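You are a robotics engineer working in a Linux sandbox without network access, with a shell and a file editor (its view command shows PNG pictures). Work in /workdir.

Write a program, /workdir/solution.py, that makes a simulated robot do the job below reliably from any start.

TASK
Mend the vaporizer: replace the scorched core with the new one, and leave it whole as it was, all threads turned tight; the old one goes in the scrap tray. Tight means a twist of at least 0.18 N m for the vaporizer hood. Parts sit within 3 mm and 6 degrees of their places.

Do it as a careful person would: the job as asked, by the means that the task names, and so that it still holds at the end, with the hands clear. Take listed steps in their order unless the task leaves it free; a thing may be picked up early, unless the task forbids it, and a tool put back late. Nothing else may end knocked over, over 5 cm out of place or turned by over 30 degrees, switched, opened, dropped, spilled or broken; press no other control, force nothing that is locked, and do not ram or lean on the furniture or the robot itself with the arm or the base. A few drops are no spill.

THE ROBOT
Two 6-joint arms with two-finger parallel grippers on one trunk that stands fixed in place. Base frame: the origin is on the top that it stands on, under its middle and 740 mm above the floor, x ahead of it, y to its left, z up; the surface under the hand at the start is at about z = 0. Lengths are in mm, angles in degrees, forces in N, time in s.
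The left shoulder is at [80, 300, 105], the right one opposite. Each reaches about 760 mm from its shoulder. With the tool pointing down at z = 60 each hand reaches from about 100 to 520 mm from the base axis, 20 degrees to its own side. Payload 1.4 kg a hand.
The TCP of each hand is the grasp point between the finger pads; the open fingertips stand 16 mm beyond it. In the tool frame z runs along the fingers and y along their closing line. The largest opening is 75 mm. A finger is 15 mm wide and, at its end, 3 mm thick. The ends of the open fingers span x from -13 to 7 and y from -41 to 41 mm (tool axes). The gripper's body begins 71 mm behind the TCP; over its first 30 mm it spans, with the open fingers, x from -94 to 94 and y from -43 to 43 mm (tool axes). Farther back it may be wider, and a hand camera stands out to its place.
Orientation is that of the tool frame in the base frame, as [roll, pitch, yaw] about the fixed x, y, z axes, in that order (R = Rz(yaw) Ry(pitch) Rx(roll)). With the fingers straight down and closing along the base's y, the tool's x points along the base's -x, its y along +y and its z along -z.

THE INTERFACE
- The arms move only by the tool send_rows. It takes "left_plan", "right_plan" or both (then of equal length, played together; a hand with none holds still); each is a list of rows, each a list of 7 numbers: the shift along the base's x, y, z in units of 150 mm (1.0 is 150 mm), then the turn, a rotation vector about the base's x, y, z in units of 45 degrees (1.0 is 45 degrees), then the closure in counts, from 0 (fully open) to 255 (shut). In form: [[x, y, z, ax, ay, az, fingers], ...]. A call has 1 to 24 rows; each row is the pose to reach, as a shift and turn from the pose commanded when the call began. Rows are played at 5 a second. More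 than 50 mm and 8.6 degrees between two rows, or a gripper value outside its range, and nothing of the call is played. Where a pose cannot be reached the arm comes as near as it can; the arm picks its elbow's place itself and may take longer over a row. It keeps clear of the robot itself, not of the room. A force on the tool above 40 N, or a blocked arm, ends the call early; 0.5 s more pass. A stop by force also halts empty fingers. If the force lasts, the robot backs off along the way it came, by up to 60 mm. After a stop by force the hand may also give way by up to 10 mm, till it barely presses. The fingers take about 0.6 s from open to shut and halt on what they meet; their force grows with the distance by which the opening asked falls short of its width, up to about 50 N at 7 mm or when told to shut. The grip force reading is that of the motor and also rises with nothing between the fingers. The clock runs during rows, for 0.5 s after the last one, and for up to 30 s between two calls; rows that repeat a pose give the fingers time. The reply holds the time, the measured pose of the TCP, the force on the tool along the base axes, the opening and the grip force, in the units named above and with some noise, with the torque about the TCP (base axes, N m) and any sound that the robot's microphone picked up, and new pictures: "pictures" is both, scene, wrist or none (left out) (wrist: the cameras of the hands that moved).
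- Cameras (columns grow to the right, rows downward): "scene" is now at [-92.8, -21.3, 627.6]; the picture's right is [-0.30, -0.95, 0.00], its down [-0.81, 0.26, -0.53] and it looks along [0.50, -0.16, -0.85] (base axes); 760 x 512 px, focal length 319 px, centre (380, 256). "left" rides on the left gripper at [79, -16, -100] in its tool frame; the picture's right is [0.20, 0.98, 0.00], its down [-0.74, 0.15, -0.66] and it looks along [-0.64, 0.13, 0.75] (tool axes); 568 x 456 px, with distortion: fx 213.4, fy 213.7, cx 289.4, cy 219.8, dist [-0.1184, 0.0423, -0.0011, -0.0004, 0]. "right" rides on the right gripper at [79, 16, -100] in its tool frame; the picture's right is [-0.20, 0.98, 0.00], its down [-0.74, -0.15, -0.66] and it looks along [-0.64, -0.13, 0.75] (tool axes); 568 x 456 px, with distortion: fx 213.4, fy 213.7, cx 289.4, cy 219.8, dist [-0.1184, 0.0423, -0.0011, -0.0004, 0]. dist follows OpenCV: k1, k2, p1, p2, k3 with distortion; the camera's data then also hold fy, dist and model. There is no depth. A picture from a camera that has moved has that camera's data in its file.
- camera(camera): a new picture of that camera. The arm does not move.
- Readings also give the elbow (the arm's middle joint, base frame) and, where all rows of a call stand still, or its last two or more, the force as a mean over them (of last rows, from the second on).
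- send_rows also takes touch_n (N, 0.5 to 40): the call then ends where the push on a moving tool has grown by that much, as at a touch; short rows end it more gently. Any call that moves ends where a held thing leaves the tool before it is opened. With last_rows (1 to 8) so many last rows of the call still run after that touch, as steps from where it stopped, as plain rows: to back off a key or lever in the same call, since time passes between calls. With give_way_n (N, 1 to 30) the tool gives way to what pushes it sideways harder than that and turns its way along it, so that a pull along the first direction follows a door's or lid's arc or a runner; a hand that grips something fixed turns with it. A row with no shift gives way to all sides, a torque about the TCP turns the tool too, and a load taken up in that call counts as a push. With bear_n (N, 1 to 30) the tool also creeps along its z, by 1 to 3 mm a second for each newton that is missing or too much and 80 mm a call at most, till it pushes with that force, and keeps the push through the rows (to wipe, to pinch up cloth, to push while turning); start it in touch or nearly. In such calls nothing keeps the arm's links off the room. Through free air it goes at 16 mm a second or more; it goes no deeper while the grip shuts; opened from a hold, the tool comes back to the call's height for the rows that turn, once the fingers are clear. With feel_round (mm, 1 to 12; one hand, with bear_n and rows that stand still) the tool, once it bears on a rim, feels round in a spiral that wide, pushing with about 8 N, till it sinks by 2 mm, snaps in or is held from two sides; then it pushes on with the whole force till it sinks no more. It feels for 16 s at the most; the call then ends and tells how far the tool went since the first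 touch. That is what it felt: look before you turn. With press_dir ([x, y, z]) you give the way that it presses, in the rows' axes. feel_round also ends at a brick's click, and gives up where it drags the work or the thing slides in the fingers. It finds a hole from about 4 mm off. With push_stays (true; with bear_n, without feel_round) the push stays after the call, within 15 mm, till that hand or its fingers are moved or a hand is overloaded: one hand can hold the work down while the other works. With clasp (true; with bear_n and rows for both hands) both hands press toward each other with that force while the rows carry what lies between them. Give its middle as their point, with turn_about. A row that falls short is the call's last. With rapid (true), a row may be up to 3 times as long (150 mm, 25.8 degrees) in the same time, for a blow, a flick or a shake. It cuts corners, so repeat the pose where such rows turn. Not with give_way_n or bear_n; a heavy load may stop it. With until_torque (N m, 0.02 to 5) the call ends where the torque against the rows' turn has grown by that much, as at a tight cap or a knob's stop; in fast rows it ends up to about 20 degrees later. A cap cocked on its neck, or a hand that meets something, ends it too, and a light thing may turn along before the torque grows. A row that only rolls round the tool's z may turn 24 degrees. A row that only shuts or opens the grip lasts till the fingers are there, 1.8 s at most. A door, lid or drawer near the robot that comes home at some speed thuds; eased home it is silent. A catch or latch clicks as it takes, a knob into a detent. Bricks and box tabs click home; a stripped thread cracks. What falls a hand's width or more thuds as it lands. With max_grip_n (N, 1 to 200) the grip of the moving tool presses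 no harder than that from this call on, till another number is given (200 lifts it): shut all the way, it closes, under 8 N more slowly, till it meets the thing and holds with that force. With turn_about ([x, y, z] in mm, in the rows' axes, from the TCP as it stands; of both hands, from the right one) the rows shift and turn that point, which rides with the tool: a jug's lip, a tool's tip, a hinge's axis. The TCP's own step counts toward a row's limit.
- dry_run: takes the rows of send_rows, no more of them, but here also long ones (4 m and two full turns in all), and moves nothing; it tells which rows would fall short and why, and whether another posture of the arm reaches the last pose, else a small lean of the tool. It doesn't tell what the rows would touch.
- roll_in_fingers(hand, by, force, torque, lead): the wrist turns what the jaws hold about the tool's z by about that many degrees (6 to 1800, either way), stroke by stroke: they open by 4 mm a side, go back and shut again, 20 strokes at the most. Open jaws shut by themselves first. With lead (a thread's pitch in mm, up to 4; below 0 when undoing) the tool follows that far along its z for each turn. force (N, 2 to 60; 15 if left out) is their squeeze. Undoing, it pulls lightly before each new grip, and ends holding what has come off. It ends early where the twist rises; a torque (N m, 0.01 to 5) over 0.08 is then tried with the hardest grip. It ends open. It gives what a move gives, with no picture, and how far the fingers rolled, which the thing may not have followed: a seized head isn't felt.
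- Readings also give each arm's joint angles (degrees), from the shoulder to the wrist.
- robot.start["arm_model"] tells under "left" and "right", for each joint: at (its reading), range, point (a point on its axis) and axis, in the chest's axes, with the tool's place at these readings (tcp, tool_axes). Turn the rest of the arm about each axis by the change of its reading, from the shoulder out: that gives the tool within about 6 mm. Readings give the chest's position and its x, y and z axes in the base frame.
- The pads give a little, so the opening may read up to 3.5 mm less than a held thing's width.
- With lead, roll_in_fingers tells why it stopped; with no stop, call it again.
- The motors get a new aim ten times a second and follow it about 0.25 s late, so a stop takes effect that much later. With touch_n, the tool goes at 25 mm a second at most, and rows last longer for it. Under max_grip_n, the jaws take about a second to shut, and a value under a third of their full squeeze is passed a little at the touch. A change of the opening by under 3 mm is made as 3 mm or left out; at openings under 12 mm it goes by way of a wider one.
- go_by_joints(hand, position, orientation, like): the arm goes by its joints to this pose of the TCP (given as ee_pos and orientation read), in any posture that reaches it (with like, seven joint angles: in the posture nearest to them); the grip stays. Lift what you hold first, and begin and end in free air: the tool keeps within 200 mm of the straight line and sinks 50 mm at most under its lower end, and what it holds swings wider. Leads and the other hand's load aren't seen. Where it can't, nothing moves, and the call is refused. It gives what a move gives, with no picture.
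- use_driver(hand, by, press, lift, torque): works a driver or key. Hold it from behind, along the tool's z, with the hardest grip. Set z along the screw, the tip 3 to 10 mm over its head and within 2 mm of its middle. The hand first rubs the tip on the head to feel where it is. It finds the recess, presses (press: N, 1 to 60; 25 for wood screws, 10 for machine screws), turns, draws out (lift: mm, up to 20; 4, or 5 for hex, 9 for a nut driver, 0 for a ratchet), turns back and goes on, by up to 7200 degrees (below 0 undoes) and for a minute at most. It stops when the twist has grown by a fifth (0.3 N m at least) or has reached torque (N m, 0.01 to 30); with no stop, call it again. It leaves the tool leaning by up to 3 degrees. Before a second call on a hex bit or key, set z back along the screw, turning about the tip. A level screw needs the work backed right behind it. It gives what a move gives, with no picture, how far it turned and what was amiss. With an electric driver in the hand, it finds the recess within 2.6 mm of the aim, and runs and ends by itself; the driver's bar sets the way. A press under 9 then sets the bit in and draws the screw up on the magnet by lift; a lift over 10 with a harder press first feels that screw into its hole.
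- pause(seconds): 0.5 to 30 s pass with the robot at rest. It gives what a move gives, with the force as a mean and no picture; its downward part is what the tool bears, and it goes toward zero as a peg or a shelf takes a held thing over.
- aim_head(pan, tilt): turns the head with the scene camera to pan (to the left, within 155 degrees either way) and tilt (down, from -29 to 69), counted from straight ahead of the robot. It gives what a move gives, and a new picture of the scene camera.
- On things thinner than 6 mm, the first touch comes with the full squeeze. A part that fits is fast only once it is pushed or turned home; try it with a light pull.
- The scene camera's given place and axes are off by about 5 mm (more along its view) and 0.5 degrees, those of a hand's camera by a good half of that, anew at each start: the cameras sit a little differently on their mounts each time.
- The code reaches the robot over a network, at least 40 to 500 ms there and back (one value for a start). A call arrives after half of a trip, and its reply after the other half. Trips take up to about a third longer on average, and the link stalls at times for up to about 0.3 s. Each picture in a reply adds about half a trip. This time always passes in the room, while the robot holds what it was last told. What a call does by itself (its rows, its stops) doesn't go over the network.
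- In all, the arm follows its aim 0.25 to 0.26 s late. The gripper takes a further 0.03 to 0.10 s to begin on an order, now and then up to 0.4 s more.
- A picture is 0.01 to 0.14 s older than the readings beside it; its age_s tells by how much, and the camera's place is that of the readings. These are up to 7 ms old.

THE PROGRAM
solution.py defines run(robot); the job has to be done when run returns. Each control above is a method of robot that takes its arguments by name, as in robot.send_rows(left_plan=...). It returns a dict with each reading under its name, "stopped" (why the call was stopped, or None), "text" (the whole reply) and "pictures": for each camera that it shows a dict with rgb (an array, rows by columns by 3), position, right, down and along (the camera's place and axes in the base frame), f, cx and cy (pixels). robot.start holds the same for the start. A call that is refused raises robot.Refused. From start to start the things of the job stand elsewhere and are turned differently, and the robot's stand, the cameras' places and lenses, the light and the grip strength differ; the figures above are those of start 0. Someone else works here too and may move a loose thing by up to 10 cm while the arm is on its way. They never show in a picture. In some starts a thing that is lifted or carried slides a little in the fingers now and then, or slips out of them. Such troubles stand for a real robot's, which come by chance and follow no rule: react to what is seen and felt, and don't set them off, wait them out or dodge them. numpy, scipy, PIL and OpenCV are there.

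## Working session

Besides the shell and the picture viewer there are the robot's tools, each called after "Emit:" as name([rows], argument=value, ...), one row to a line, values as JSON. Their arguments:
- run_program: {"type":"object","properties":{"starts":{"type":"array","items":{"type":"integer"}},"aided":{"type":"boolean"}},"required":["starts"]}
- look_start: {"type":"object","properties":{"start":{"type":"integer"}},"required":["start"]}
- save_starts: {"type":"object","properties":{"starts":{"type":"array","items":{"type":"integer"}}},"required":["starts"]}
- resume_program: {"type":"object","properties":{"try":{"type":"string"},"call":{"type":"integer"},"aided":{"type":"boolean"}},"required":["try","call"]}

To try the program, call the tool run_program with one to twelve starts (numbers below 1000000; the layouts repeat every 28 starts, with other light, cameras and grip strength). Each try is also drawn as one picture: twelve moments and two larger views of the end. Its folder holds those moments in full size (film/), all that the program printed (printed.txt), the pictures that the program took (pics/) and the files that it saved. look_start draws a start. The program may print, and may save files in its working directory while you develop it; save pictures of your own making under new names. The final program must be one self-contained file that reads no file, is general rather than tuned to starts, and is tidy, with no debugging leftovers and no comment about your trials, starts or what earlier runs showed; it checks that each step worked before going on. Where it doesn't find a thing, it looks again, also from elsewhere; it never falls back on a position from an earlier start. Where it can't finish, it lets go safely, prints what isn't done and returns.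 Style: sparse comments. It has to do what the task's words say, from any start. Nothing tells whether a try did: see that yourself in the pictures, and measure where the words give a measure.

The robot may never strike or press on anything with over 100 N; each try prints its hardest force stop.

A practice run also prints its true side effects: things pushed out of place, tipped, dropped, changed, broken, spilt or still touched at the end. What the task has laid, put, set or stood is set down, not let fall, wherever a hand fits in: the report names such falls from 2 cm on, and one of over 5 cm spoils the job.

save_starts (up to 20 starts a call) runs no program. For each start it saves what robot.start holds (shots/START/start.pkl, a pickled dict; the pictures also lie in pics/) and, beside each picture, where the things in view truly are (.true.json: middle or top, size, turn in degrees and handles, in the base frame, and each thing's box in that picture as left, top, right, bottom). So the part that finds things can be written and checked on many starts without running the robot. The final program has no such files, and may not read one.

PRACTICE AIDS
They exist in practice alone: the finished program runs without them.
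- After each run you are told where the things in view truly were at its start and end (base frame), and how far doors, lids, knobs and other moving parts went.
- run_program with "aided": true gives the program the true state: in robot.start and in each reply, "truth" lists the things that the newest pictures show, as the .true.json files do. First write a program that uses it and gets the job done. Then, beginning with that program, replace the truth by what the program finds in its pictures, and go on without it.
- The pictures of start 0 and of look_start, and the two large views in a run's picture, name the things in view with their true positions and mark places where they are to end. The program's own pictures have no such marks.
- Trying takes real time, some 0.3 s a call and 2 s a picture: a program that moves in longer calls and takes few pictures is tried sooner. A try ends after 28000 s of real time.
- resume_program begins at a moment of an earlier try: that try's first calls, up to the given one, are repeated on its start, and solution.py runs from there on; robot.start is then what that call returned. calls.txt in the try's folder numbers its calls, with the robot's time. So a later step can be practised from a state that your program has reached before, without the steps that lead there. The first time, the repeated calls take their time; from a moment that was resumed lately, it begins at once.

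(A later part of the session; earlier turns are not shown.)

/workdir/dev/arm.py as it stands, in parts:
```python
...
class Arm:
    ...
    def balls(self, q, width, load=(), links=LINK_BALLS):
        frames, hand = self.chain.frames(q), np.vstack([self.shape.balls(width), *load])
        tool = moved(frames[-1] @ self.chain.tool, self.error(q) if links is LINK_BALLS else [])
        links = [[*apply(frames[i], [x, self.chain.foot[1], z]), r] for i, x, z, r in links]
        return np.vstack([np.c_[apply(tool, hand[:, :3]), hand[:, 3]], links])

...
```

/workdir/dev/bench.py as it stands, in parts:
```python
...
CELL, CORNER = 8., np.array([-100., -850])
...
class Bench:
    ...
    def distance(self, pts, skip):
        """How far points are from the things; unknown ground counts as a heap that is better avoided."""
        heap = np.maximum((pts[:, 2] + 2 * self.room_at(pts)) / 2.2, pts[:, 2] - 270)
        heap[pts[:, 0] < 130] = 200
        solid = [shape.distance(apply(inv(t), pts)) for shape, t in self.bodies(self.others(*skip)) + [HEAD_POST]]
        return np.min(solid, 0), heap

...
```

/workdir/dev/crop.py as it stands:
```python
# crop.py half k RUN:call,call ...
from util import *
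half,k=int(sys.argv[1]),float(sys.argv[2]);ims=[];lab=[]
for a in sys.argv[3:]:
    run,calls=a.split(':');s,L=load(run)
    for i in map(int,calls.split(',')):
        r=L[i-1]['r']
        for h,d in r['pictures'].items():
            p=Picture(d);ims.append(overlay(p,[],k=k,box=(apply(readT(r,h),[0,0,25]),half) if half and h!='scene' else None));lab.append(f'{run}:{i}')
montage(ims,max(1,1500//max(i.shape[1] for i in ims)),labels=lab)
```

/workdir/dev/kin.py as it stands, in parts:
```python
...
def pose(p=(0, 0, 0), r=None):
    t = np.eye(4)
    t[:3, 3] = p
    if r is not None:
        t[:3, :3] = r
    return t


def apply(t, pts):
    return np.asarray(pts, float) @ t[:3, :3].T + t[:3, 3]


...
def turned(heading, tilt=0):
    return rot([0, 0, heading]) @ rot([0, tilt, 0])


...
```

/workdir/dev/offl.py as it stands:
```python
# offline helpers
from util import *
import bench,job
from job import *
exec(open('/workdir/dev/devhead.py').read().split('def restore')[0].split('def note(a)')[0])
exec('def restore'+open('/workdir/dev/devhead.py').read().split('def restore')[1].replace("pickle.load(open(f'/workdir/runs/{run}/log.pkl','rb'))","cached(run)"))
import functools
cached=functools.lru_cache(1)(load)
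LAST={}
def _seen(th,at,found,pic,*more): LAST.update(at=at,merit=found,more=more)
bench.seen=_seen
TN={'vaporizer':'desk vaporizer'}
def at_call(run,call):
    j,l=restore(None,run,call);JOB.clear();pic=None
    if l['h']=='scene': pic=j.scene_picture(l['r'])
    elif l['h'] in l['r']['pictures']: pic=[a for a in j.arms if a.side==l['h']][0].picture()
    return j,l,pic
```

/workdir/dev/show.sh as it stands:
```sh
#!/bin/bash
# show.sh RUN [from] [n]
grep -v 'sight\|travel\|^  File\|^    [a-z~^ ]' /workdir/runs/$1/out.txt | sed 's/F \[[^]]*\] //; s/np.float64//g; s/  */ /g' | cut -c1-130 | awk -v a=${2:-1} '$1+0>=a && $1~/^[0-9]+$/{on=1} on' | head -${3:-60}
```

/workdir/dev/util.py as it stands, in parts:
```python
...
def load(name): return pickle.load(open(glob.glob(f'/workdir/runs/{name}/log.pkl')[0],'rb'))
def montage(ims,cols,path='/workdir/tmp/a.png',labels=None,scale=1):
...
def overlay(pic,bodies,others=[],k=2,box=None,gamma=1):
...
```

View /workdir/tmp/a.png

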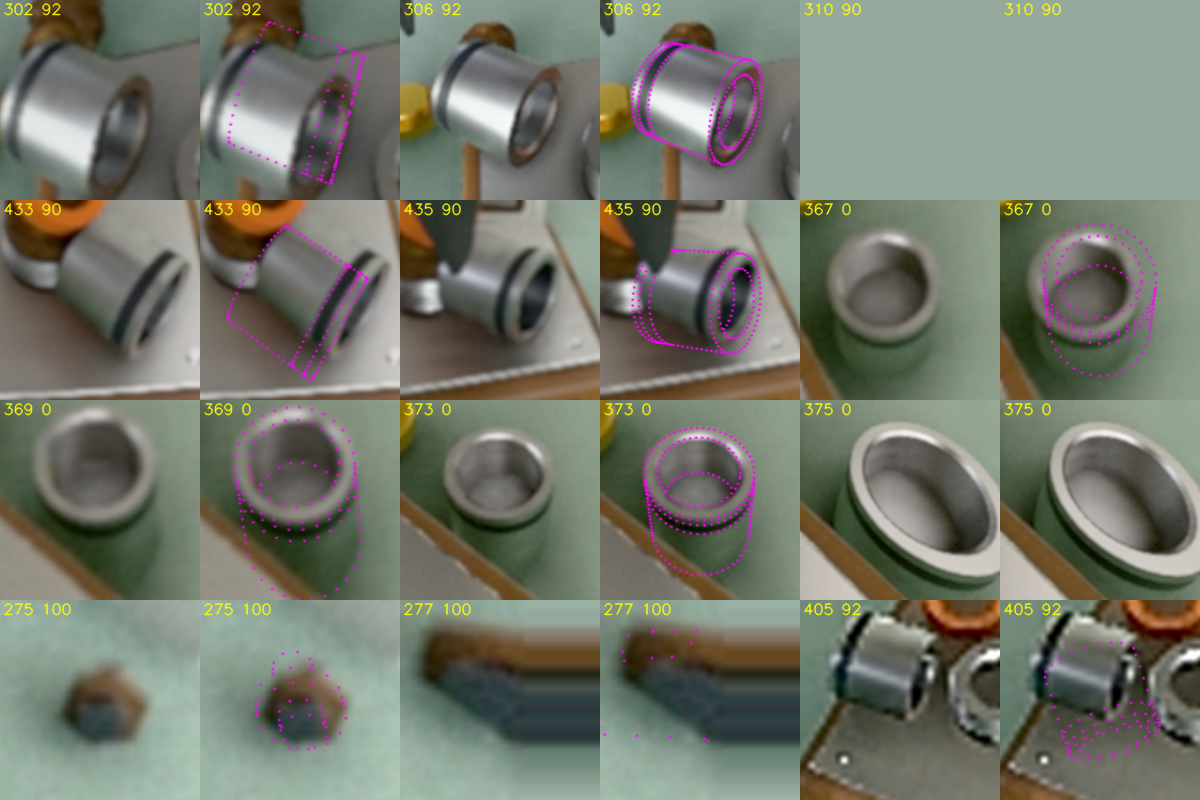

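```bash
cd /workdir/dev; grep -n "MISHAP\|plan" ../runs/029_start133/out.txt | sed 's/np.float64//g;s/np.int64//g;s/  */ /g' | cut -c1-130; grep -v "resid\|travel" ../runs/029_start133/out.txt | grep -m1 -B4 -A42 MISHAP | sed 's/np.float64//g;s/np.int64//g;s/  */ /g'| cut -c1-135
```

```text
25: plan vaporizer hood 1.1 (69, 20, (-8.0), (-29.0), (0.0), array([348., 142., 0.]))
85:MISHAP stopped in row 7 (left hand): the held thing left the tool; the commanded pose is now the measured one
96: plan vaporizer hood 1.1 (69, 20, (-8.0), (-29.0), (0.0), array([348., 142., 0.]))
106:MISHAP the vaporizer is not where it was
126: plan herb chamber 2.9 (17, 15, (-8.0), (38.0), (0.0), array([260., 454., 0.]))
148: plan seal ring 7.6 (8.3, 2, (-8.0), (-4.0), (0.0), array([288.88, 282.86, 58.2 ]))
172: plan scorched core 3.4 (34, 17, (-9.0), (-56.0), (0.0), array([ 351.68, -124.92, 4. ]))
191: plan scorched core 3.0 (34, 17, (-56.0), (-57.0), (0.0), array([ 342.03, -129.46, 4. ]))
195:MISHAP the fingers missed the scorched core
200: plan scorched core 3.0 (34, 17, (-56.0), (-57.0), (0.0), array([ 342.03, -129.46, 4. ]))
203:MISHAP the fingers missed the scorched core
208: plan scorched core 2.9 (34, 17, (-56.0), (-57.0), (0.0), array([ 342.03, -129.46, 4. ]))
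211:MISHAP the fingers missed the scorched core
220: plan new core 1.0 (34, 12, (-57.0), (-8.0), (0.0), array([239.38, 273.47, 64. ]))
244: plan seal ring 6.8 (12.5, 2, (-4.0), (-9.0), (0.0), array([238.97, 273.23, 108. ]))
271: plan herb chamber 3.5 (17, 15, (37.0), (-8.0), (0.0), array([238.67, 273.52, 97. ]))
297: plan vaporizer hood 1.8 (69, 20, (-23.0), (-8.0), (0.0), array([238.63, 273.33, 71. ]))
403: plan mouthpiece inf None
404: plan mouthpiece 31.4 (37, (-96), (-21.0), (-23.0), (96.0), array([404.77, 155.63, 15.8 ]))
412:MISHAP the fingers missed the mouthpiece
417: plan mouthpiece inf None
418: plan mouthpiece 31.4 (37, (-100), (-22.0), (-23.0), (96.0), array([404.77, 155.63, 15.8 ]))
422:MISHAP the fingers missed the mouthpiece
427: plan mouthpiece inf None
428: plan mouthpiece 31.4 (37, (-96), (-21.0), (-23.0), (96.0), array([404.77, 155.63, 15.8 ]))
432:MISHAP the fingers missed the mouthpiece
437: plan mouthpiece inf None
438: plan mouthpiece 31.3 (37, (-100), (-20.0), (-23.0), (96.0), array([404.77, 155.63, 15.8 ]))
442:MISHAP the fingers missed the mouthpiece
447: plan mouthpiece inf None
448: plan mouthpiece 31.3 (37, (-96), (-20.0), (-23.0), (96.0), array([404.77, 155.63, 15.8 ]))
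452:MISHAP the fingers missed the mouthpiece
457: plan mouthpiece inf None
458: plan mouthpiece 31.4 (37, (-100), (-20.0), (-23.0), (96.0), array([404.77, 155.63, 15.8 ]))
461:MISHAP the fingers missed the mouthpiece
466: plan mouthpiece inf None
467: plan mouthpiece 31.4 (37, (-96), (-19.0), (-23.0), (96.0), array([404.77, 155.63, 15.8 ]))
471:MISHAP the fingers missed the mouthpiece
476: plan mouthpiece inf None
477: plan mouthpiece 31.5 (37, (-96), (-19.0), (-23.0), (96.0), array([404.77, 155.63, 15.8 ]))
480:MISHAP the fingers missed the mouthpiece
485: plan mouthpiece inf None
486: plan mouthpiece 31.6 (37, (-100), (-19.0), (-23.0), (96.0), array([404.77, 155.63, 15.8 ]))
489:MISHAP the fingers missed the mouthpiece
494: plan mouthpiece inf None
495: plan mouthpiece 31.6 (37, (-96), (-18.0), (-23.0), (96.0), array([404.77, 155.63, 15.8 ]))
500:MISHAP the fingers missed the mouthpiece
42 hood>aside [238.6 274.2 157. ] lag [-1.2 0.1 -4.4 -0.2] F [-1.4, 0.2, -3.2] Mz 0.0 w 53.6 33.5
 sight 0.75 [-0.82 0.42 -0.18 0.13 0.06 0.2 ] sd [1.03 0.91 0.56 0.19 0.2 0.43]
 fit vaporizer hood 0.83 [241.3 273.4 129.7] tilt 0.9 moved [0.2 1. 0.8]
43 hood>aside [239.2 273.9 192. ] lag [0. 0. 0. 0.] F [-0.6, 0.4, -2.6] Mz -0.02 w 36.9 0.0 stopped in row 7 (left hand): the held thin
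MISHAP stopped in row 7 (left hand): the held thing left the tool; the commanded pose is now the measured one
44 hood>aside [239. 273.8 191.8] lag [-0.1 0.3 -0.1 -0. ] F [0.7, -0.1, 0.7] Mz 0.02 w 12.8 0.0
45 hood>aside [239.2 273.7 191.8] lag [ 0. 0.1 -0.1 -0. ] F [-1.0, 0.5, 0.7] Mz 0.01 w 74.2 0.0
46 hood>aside [239.7 273.7 221.5] lag [-0. 0.2 -1.4 -0.2] F [-0.9, 0.5, -1.2] Mz 0.0 w 74.2 0.1
 sight 0.61 [ 0.51 -0.22 0.17 -0.01 -0.08 0.12] sd [0.85 0.74 0.52 0.17 0.19 0.42]
 fit vaporizer hood 2.2 any 1 [244.2 273.4 117.6] tilt 0.3 moved [ 2.8 0.1 -46.7]
47 hood>aside [241.4 274.1 196.2] lag [ 0.6 0. 0.8 -0.1] F [1.0, -0.1, 1.6] Mz -0.01 w 74.2 0.1
 sight 0.96 [ 0.01 0.01 -0.02 -0.01 -0.13 0.06] sd [0.69 0.66 0.43 0.18 0.19 0.43]
 fit vaporizer hood 2.06 any 1 [243.3 273.7 118.4] tilt 0.4 moved [-0.5 0.3 0.8]
 plan vaporizer hood 1.1 (69, 20, (-8.0), (-29.0), (0.0), array([348., 142., 0.]))
48 hood>aside [238.9 274.4 148.1] lag [-0.3 0.6 1.5 0. ] F [1.5, -0.9, 1.0] Mz 0.01 w 74.2 0.1
 sweep [(-65.27863135541844), (64.72136864458156)]
49 hood>aside [242.4 277.5 147.4] lag [-1.3 0.9 -1.6 0.3] F [-0.8, -1.2, -0.5] Mz 0.02 w 74.2 0.1
 sight 0.88 [ 0.18 -0.16 -0.08 -0.03 0.03 -0.18] sd [0.95 0.87 0.47 0.17 0.17 0.44]
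 fit vaporizer hood 0.72 [242.7 273.9 119.6] tilt 0.7 moved [-1.1 0.5 1.2]
50 hood>aside [241.4 277.1 147.3] lag [-2.2 0.5 -1.7 0. ] F [-1.6, -1.5, 1.0] Mz 0.09 w 53.4 34.8
51 hood>aside [238.7 274. 147.6] lag [-1.1 -0.4 -0.2 -4.8] F [1.8, 2.5, 1.8] Mz -0.78 w 53.1 32.9
52 hood>aside [237.7 274.1 156. ] lag [-1.8 0.1 -5. -0.5] F [-0.5, 0.2, -2.3] Mz -0.01 w 53.1 32.5
 sight 0.24 [-1.44 -0.55 -0.44 -0.04 0.13 0.42] sd [0.92 0.81 0.54 0.16 0.19 0.42]
MISHAP the vaporizer is not where it was
53 hood>aside [237.6 273.9 155.3] lag [-0.1 0. -0.7 -0. ] F [0.4, -0.4, -0.9] Mz 0.02 w 53.1 32.8
54 hood>aside [235.5 274.4 221.4] lag [-2.7 0.9 -4.5 -0.1] F [-0.7, 0.4, -3.5] Mz 0.01 w 53.1 33.5
55 hood>aside [303. 201.5 102.4] lag [-2.4 1.8 -3.9 -0. ] F [0.7, -0.5, -1.4] Mz 0.0 w 53.1 32.7
56 hood>aside [303.1 199.1 85.1] lag [-1.3 1. 2.7 0.1] F [-0.1, 0.3, -1.1] Mz 0.0 w 53.1 32.1
57 hood>aside [302. 199.8 78.3] lag [-3. -0. 8. -0.6] F [0.2, 0.1, 6.1] Mz 0.0 w 53.1 33.0
58 hood>aside [301.8 199.6 78.6] lag [-0.1 -0.1 0.3 -0. ] F [-0.2, 0.0, -1.5] Mz 0.04 w 53.1 33.1
59 hood>aside [301.8 199.6 78.6] lag [-0.1 -0.1 0.3 -0. ] F [0.3, 0.0, 1.5] Mz 0.02 w 74.1 0.1
60 hood>aside [303.2 199.1 129.1] lag [ 0.6 0.1 -3. -0.2] F [0.0, 0.7, -0.5] Mz -0.05 w 74.1 0.1
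 fit vaporizer 0.0 any 6 [361.3 132.3 38. ] tilt 0.0 moved [ 117.5 -141. 0. ]
61 scene
 fit vaporizer 1.66 any 6 [240.1 271.6 38. ] tilt 0.0 moved [-3.7 -1.8 0. ]
 fit vaporizer hood 1.58 any 1 [300.9 199.7 49.6] tilt 0.0 moved [ 0.9 0.8 -1. ]
62 chamber>aside [238. 271.7 173.5] lag [ 1.2 -1.2 2.8 -0.2] F [0.5, -0.4, 1.0] Mz 0.01 w 74.1 0.0
 sight 0.8 [ 0.15 1.58 0.17 0.01 -0.02 4.02] sd [16.54 16.53 0.48 0.18 0.2 11.57]
 fit herb chamber 1.8 any 2 [239.1 273.3 114.2] tilt 1.3 moved [-1.1 0.2 0.2]
 plan herb chamber 2.9 (17, 15, (-8.0), (38.0), (0.0), array([260., 454., 0.]))
63 chamber>aside [237.4 271.6 172.7] lag [ 0.2 -1.3 1.5 -0.5] F [0.5, 0.2, 0.1] Mz 0.01 w 57.1 0.1
64 chamber>aside [236.3 273.7 124.7] lag [ 0.4 -1.6 2.9 -0.2] F [1.1, -0.1, 0.7] Mz 0.04 w 57.1 0.1
65 chamber>aside [236.3 273.9 124.2] lag [ 0.4 -1.5 2.4 -0.3] F [0.7, 0.0, 0.1] Mz 0.02 w 36.3 22.3
66 chamber>aside [236.2 273.9 140. ] lag [-1. -0.5 -3.2 -0.4] F [-0.8, 1.0, -1.8] Mz 0.01 w 36.3 22.3
 sight 0.62 [ 0.06 0.24 0.15 0.04 0.03 -0.07] sd [0.81 0.73 0.48 0.17 0.19 0.44]
 fit herb chamber 0.93 [238.5 273.5 130.4] tilt 0.2 moved [-0.5 0. 0.4]
67 chamber>aside [257.2 451.9 56.6] lag [ 0.1 -1.5 0.3 -0.8] F [1.6, 1.4, 0.5] Mz -0.01 w 36.2 21.6
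```

```bash
cd /workdir/dev; F="s/np.float64//g;s/np.int64//g;s/  */ /g"; sed -n '178,216p;398,424p' ../runs/029_start133/out.txt | grep -v "resid" | sed "$F"| cut -c1-125; ../py crop.py 0 .8 029_start133:81,83,86,212,215,217
```

```text
 fit scorched core 0.86 [237.1 274.2 104.3] tilt 1.1 moved [ 0.3 -0.2 -0.7]
 travel 10.7 clear 12.0 rows 24
91 core>tray [ 349.4 -122.7 80.5] lag [ 0.2 -0.1 4. 0.3] F [-2.6, 4.1, -1.5] Mz 0.04 w 23.0 23.0
92 core>tray [ 349.1 -122.8 80.4] lag [-0.1 -0.2 3.9 0.2] F [-1.2, 1.9, -0.2] Mz -0.01 w 23.0 23.5
 fit scorched core 0.79 [ 351.8 -125.9 57.6] tilt 0.4 moved [ 0.2 -0.1 -0.3]
 fit scrap tray 0.7 any 1 [ 342. -129.5 11. ] tilt 0.0 moved [-9.7 -4.5 0. ]
93 core>tray [ 342.9 -122.5 58.6] lag [4.3 5. 1.1 0.1] F [2.8, -1.7, 4.7] Mz -0.01 w 23.0 23.0
94 core>tray [ 342.3 -122.3 58. ] lag [ 5.1 5.8 12.7 0.3] F [1.5, -1.1, 6.3] Mz 0.0 w 23.0 22.9
95 core>tray [ 342.4 -120.4 59. ] lag [0.8 2.3 1. 0.2] F [0.0, -0.2, -0.3] Mz 0.02 w 23.0 22.8
96 core>tray [ 342.8 -121.3 59. ] lag [0.9 1.2 1. 0.1] F [-0.2, 0.8, 0.5] Mz -0.02 w 44.0 0.1
97 core>tray [ 342.9 -121.4 86.5] lag [1.3 1.3 1.5 0. ] F [-1.6, 3.9, -1.7] Mz -0.02 w 44.0 0.2
 fit scorched core 1.81 any 1 [ 346.4 -123.3 35.6] tilt 0.9 moved [0.7 1.9 0.4]
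 plan scorched core 3.0 (34, 17, (-56.0), (-57.0), (0.0), array([ 342.03, -129.46, 4. ]))
98 core>tray [ 343.9 -119.8 53.1] lag [-0.7 1. -5.4 0.2] F [2.5, -2.9, 1.0] Mz -0.02 w 44.0 0.0
99 core>tray [ 345.6 -119.3 58. ] lag [ 0.2 1.2 -2.5 -0.2] F [0.4, -1.9, 0.1] Mz 0.02 w 44.0 0.1
100 core>tray [ 344.3 -118.1 54.9] lag [-1.1 2.5 -5.6 -0.1] F [-0.1, -0.1, -0.8] Mz -0.03 w 35.3 22.0
MISHAP the fingers missed the scorched core
101 core>tray [ 344.7 -117.9 53.3] lag [ 0.4 0.2 -1.6 0.1] F [-0.2, 0.6, -0.5] Mz 0.0 w 35.3 22.1
102 core>tray [ 344.7 -117.9 53.3] lag [ 0.3 0.2 -1.6 0.1] F [0.4, 0.0, -0.8] Mz 0.02 w 44.3 0.0
103 core>tray [ 344.9 -117.8 84.3] lag [ 0.6 0.7 1.6 -0.1] F [-2.7, 2.9, -1.1] Mz 0.03 w 44.3 0.1
 fit scorched core 1.84 any 1 [ 349.5 -125.2 36.1] tilt 1.1 moved [ 3.1 -1.9 0.5]
 plan scorched core 3.0 (34, 17, (-56.0), (-57.0), (0.0), array([ 342.03, -129.46, 4. ]))
104 core>tray [ 347.5 -120.9 49.3] lag [-0.5 1.8 -9.8 0.3] F [2.9, -3.2, 0.9] Mz 0.0 w 44.3 0.2
105 core>tray [ 347.9 -120.6 49.3] lag [ 0.3 2.3 -9.8 0.1] F [-0.4, 0.2, 0.3] Mz 0.01 w 35.3 21.7
MISHAP the fingers missed the scorched core
106 core>tray [ 348.3 -120.3 49.7] lag [0.6 0.4 0.4 0.1] F [-0.2, -0.7, 0.9] Mz 0.03 w 35.3 21.3
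107 core>tray [ 348. -120.1 50.7] lag [0.5 0.8 1.4 0.1] F [-1.3, 0.9, 0.1] Mz 0.05 w 44.3 0.1
108 core>tray [ 348.4 -120.7 82. ] lag [ 0.6 -0.3 2. -0.2] F [-4.3, 4.2, -0.5] Mz -0.01 w 44.3 0.1
 fit scorched core 1.64 any 1 [ 352.5 -126.5 37.3] tilt 1.1 moved [ 3.1 -1.3 1.2]
 plan scorched core 2.9 (34, 17, (-56.0), (-57.0), (0.0), array([ 342.03, -129.46, 4. ]))
109 core>tray [ 350.1 -122.6 50.2] lag [ -0.6 1.7 -10.3 -0.1] F [2.2, -4.3, 1.0] Mz -0.01 w 44.3 0.2
110 core>tray [ 350.6 -123.6 53.6] lag [-0.1 0.6 -6.8 -0. ] F [2.0, -3.5, 1.4] Mz 0.01 w 35.3 21.8
MISHAP the fingers missed the scorched core
111 core>tray [ 350.7 -123.2 52.6] lag [ 0.1 0.4 -1. 0. ] F [-2.8, 3.0, -1.0] Mz -0.01 w 35.3 21.1
112 core>tray [ 350.9 -123.7 55.6] lag [ 0.3 -0.2 2. -0. ] F [-2.3, 2.8, -1.0] Mz 0.02 w 44.3 0.1
113 core>tray [ 351.8 -124.8 82.7] lag [ 0.9 -0.6 -4.1 0. ] F [3.5, -5.2, 1.8] Mz -0.02 w 44.3 0.0
 fit scorched core 1.56 any 1 [ 349.2 -121.7 32.7] tilt 0.0 moved [-3.4 4.8 -4.6]
 travel 3.5 clear 14.7 rows 19
 fit mouthpiece 1.81 any 1 [429.1 243.8 12.1] tilt 97.2 moved [ 3.4 2.2 -0.4]
 travel 1.1 clear 27.8 rows 3
211 mouthpiece>seat [423.9 242.8 52.8] lag [-1.2 -1.2 -1.8 -0.1] F [-3.9, 0.1, 1.1] Mz 0.06 w 74.4 0.6
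 fit mouthpiece 1.37 any 1 [428.5 244.2 13.1] tilt 98.2 moved [-0.6 0.3 1. ]
 plan mouthpiece inf None
 plan mouthpiece 31.4 (37, (-96), (-21.0), (-23.0), (96.0), array([404.77, 155.63, 15.8 ]))
212 mouthpiece>seat [423.9 243.1 51.3] lag [-0.3 -0.8 -0.8 -0.1] F [-1.6, -0.6, 0.0] Mz 0.01 w 35.3 0.2
 travel 3.1 clear 15.7 rows 12
213 mouthpiece>seat [418.9 248.3 49.3] lag [ 1.5 -0.7 1.7 0. ] F [-2.5, 0.4, -0.3] Mz 0.02 w 35.3 0.0
214 mouthpiece>seat [419. 246. 19.3] lag [ 2.2 -1.7 2.3 -0.3] F [-0.5, 0.9, 2.5] Mz -0.06 w 35.3 0.1
215 mouthpiece>seat [418.1 247.6 19.1] lag [ 1.4 -3.2 1.4 0.1] F [0.9, 0.5, 1.0] Mz 0.04 w 35.3 0.1
216 mouthpiece>seat [418.2 247.7 18.6] lag [ 1.5 -3.1 0.9 0.1] F [1.8, -1.0, 4.1] Mz -0.02 w 26.7 22.6
MISHAP the fingers missed the mouthpiece
217 mouthpiece>seat [417.5 246.9 18.2] lag [-0.8 -1.4 -0.4 -0.1] F [-4.5, 0.9, -1.0] Mz -0.05 w 26.7 23.1
218 mouthpiece>seat [417.4 246.6 18.3] lag [-0.9 -1.5 -0.3 -0.1] F [-2.5, 1.2, 0.8] Mz -0.01 w 34.6 0.0
219 mouthpiece>seat [417.4 246.5 41.6] lag [ -2. -0.9 -10.9 -0.2] F [1.3, -0.6, -0.3] Mz -0.03 w 34.6 0.1
 fit mouthpiece 1.41 any 1 [428.4 243.8 13. ] tilt 99.2 moved [-0.1 -0.4 -0.1]
 plan mouthpiece inf None
 plan mouthpiece 31.4 (37, (-100), (-22.0), (-23.0), (96.0), array([404.77, 155.63, 15.8 ]))
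220 mouthpiece>seat [419.4 246.4 18.6] lag [ 2.1 -1.6 1.8 -0.2] F [-0.6, 0.1, 1.8] Mz -0.02 w 34.6 0.1
221 mouthpiece>seat [418.8 247.7 18.8] lag [ 1.7 -2.4 1.1 -0.1] F [0.7, -0.8, 0.9] Mz -0.01 w 34.6 0.1
222 mouthpiece>seat [418.9 248.1 18.7] lag [ 1.8 -1.9 1. -0.1] F [0.9, -0.8, 1.7] Mz 0.0 w 26.7 22.6
MISHAP the fingers missed the mouthpiece
223 mouthpiece>seat [418.3 247.9 18.8] lag [-0.6 -0.4 0.1 -0.1] F [-3.1, 0.5, -0.4] Mz -0.02 w 26.7 22.6
224 mouthpiece>seat [418.2 246.9 18.9] lag [-0.8 -1.6 0.2 -0.1] F [-2.0, -0.4, 0.5] Mz -0.03 w 34.6 0.1
```

View /workdir/tmp/a.png

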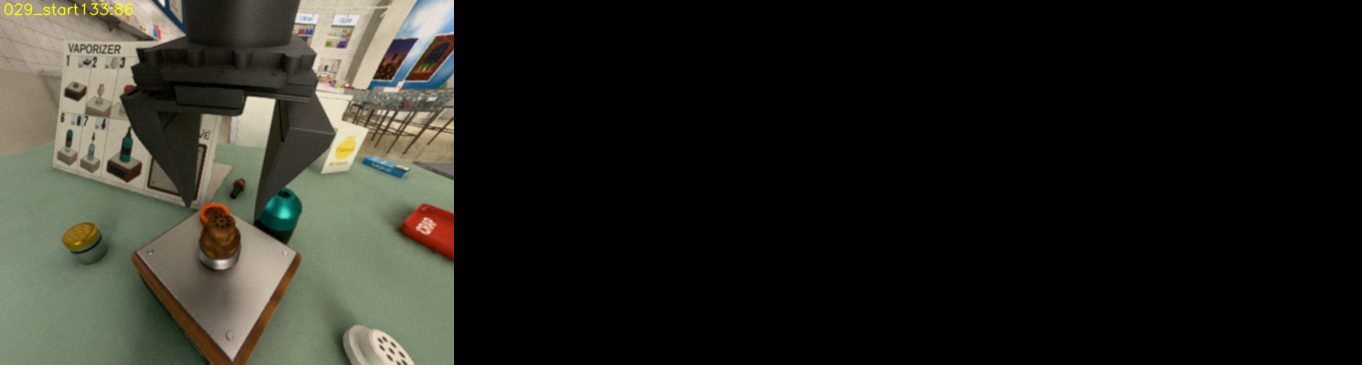

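```bash
cd /workdir/dev; ls ../runs/029_start133/film | tr '\n' ' '; ../py - <<'E'
from util import *
f=sorted(glob.glob('/workdir/runs/029_start133/film/*'))
ims=[cv2.imread(x)[...,::-1] for x in (f[0],f[1],f[8],f[10])]
montage([cv2.resize(i,(600,int(600*i.shape[0]/i.shape[1])),interpolation=cv2.INTER_AREA) for i in ims],2)
E
grep -h -A8 '"leaflet"' ../shots/21/pics/*scene*.true.json | tr -d ' \n' | cut -c1-900
```

```text
00_0s.png 01_29s.png 02_68s.png 03_96s.png 04_125s.png 05_176s.png 06_225s.png 07_323s.png 08_400s.png 09_509s.png 10_680s.png 11_749s.png {"time_s":0.0,"things":[{"name":"deskvaporizer","centre":[247.0,272.0,38.0],"size":[140.0,130.0,76.0],"yaw":-133.0,"tilt":0,"foot_top_z":[0.0,76.0],"box":[264,223,350,307]},{"name":"newcore","centre":[177.0,131.0,20.0],"size":[37.0,37.0,41.0],"yaw":-143.0,"tilt":0,"foot_top_z":[0.0,41.0],"box":[353,301,372,322]},{"name":"screencap","centre":[248.0,272.0,133.0],"size":[37.0,37.0,16.0],"yaw":-133.0,"tilt":0,"foot_top_z":[125.0,141.0]},{"name":"mouthpiece","centre":[432.0,242.0,11.0],"size":[28.0,24.0,54.0],"yaw":-113.0,"tilt":100,"foot_top_z":[-5.0,28.0],"box":[341,198,359,217]},{"name":"vaporizerhood","centre":[247.0,272.0,110.0],"size":[54.0,54.0,96.0],"yaw":-132.0,"tilt":0,"foot_top_z":[62.0,158.0],"box":[281,216,318,266]},{"name":"scraptrayinside","top":[339.0,-127.0,4.0],"size":[120.0,90.0],"yaw":-56.0},{"name":"scraptray","centre":[339.0,-127.0,11.0],"size":[130.0,100.0,22.0],"yaw":-
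```

View /workdir/tmp/a.png

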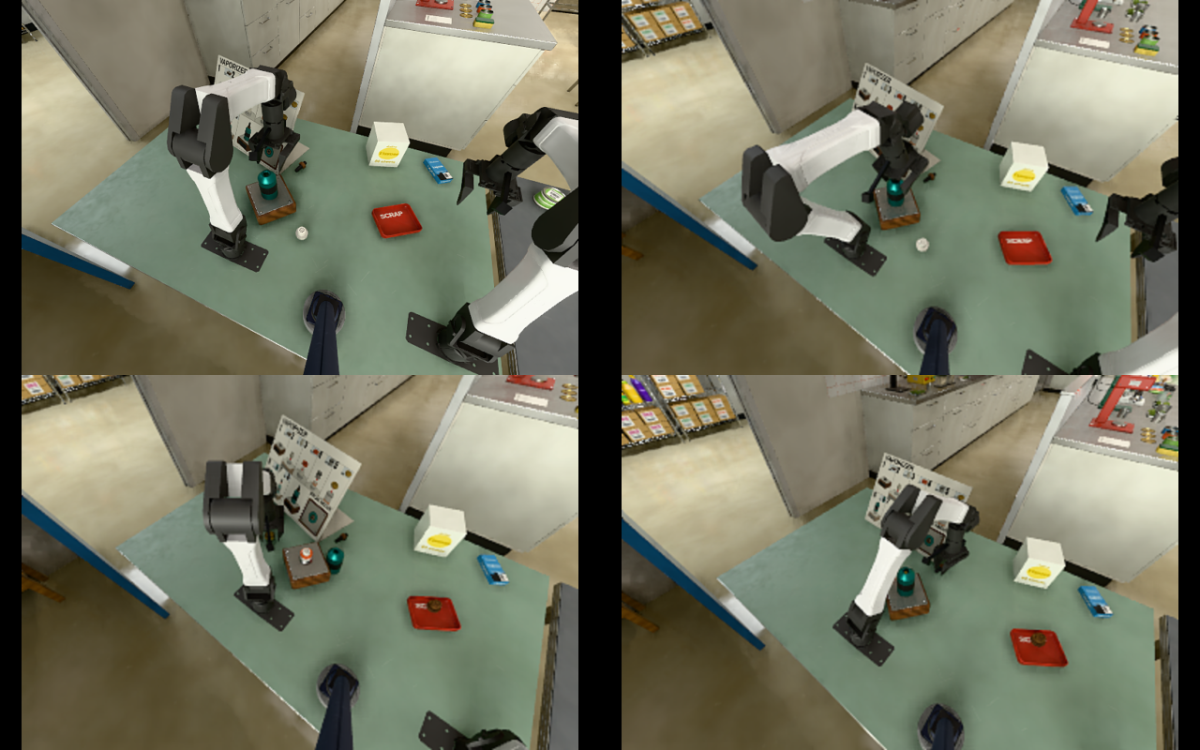

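```bash
cd /workdir/dev; cat > ../tmp/m.py <<'E'
from offl import *
lf=[t for t in json.load(open(glob.glob('/workdir/shots/21/pics/*scene*.true.json')[0]))['things'] if t['name']=='leaflet'][0];print(lf)
ims=[]
for call in (205,211):
    j,l,pic=at_call('029_start133',call);b=j.bench;k=4
    im=np.dstack([b.bare*120+(b.room>0)*80]*3).astype(np.uint8);im=cv2.resize(im,None,fx=k,fy=k,interpolation=0)
    P=lambda p:tuple(int(v) for v in ((np.array(p[:2])-CORNER)/CELL*k+k/2)[::-1])
    B=j.arm.balls(j.arm.q,j.arm.width);h=b.distance(B[:,:3],[])[1]-B[:,3];print(call,B[h.argmin()],h.min())
    for x in B: cv2.circle(im,P(x),int(x[3]/CELL*k),(0,0,255))
    c=[apply(pose(lf['centre'],turned(lf['yaw'])),[sx*lf['size'][0]/2,sy*lf['size'][1]/2,0]) for sx,sy in((1,1),(1,-1),(-1,-1),(-1,1))]
    cv2.polylines(im,[np.array([P(x) for x in c])],True,(255,0,0));ims.append(im[::-1,::-1][:,:568])
    if pic is not None: ims.append(overlay(pic,[],k=1))
montage(ims,2,scale=.8)
E
../py ../tmp/m.py;  ./show.sh 029_start133 203 22 | grep -v resid
```

```text
{'name': 'leaflet', 'centre': [515.0, 480.0, 133.0], 'size': [420.0, 193.0, 265.0], 'yaw': -106.0, 'tilt': 0, 'foot_top_z': [0.0, 265.0], 'box': [191, 33, 361, 224]}
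205 [151.63 360.06 211.68  29.  ] 126.74027072580483
211 [429.88 280.93  40.04   4.  ] 26.454378184958994
203 hood>seat [236.1 276.1 138.9] lag [-1.7 -0.5 -3.1 2.5] Mz 0.31 w 53.4 57.7
204 hood>seat [235.4 277.6 138.7] lag [-2.5 0.9 -3.2 2.7] Mz 0.38 w 53.4 57.4
205 hood>seat [235.2 278.5 138.8] lag [-2.8 1.7 -3.2 3.8] Mz 0.62 w 53.4 57.6
>> TIGHT 63.37806063941355 0.62
206 hood>seat [235.1 278.5 138.8] lag [-0.2 -0.3 0. 0.2] Mz -0.11 w 53.4 57.2
207 hood>seat [235.1 278.6 138.8] lag [-0.2 -0.1 0. 0.2] Mz -0.03 w 74.2 0.1
208 hood>seat [236.3 278.1 188.2] lag [ 0.5 -0.8 -1.9 0.4] Mz 0.01 w 74.2 0.1
 fit vaporizer hood 2.17 any 1 [237.6 275.5 111.2] tilt 1.1 moved [-1.4 0.9 -0.8]
 fit mouthpiece 0.85 any 1 [430.9 243.7 13.2] tilt 97.0 moved [ 187.6 -30.2 -159.8]
209 scene
 fit mouthpiece 1.22 any 1 [425.7 241.6 12.5] tilt 99.2 moved [ 182.4 -32.2 -160.5]
210 mouthpiece>seat [423.4 243.9 126.4] lag [1.5 2.2 9.3 1.1] Mz 0.06 w 74.4 0.0
 fit mouthpiece 1.81 any 1 [429.1 243.8 12.1] tilt 97.2 moved [ 3.4 2.2 -0.4]
211 mouthpiece>seat [423.9 242.8 52.8] lag [-1.2 -1.2 -1.8 -0.1] Mz 0.06 w 74.4 0.6
 fit mouthpiece 1.37 any 1 [428.5 244.2 13.1] tilt 98.2 moved [-0.6 0.3 1. ]
 plan mouthpiece inf None
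 plan mouthpiece 31.4 (37, np.int64(-96), (-21.0), (-23.0), (96.0), array([404.77, 155.63, 15.8 ]))
212 mouthpiece>seat [423.9 243.1 51.3] lag [-0.3 -0.8 -0.8 -0.1] Mz 0.01 w 35.3 0.2
213 mouthpiece>seat [418.9 248.3 49.3] lag [ 1.5 -0.7 1.7 0. ] Mz 0.02 w 35.3 0.0
```

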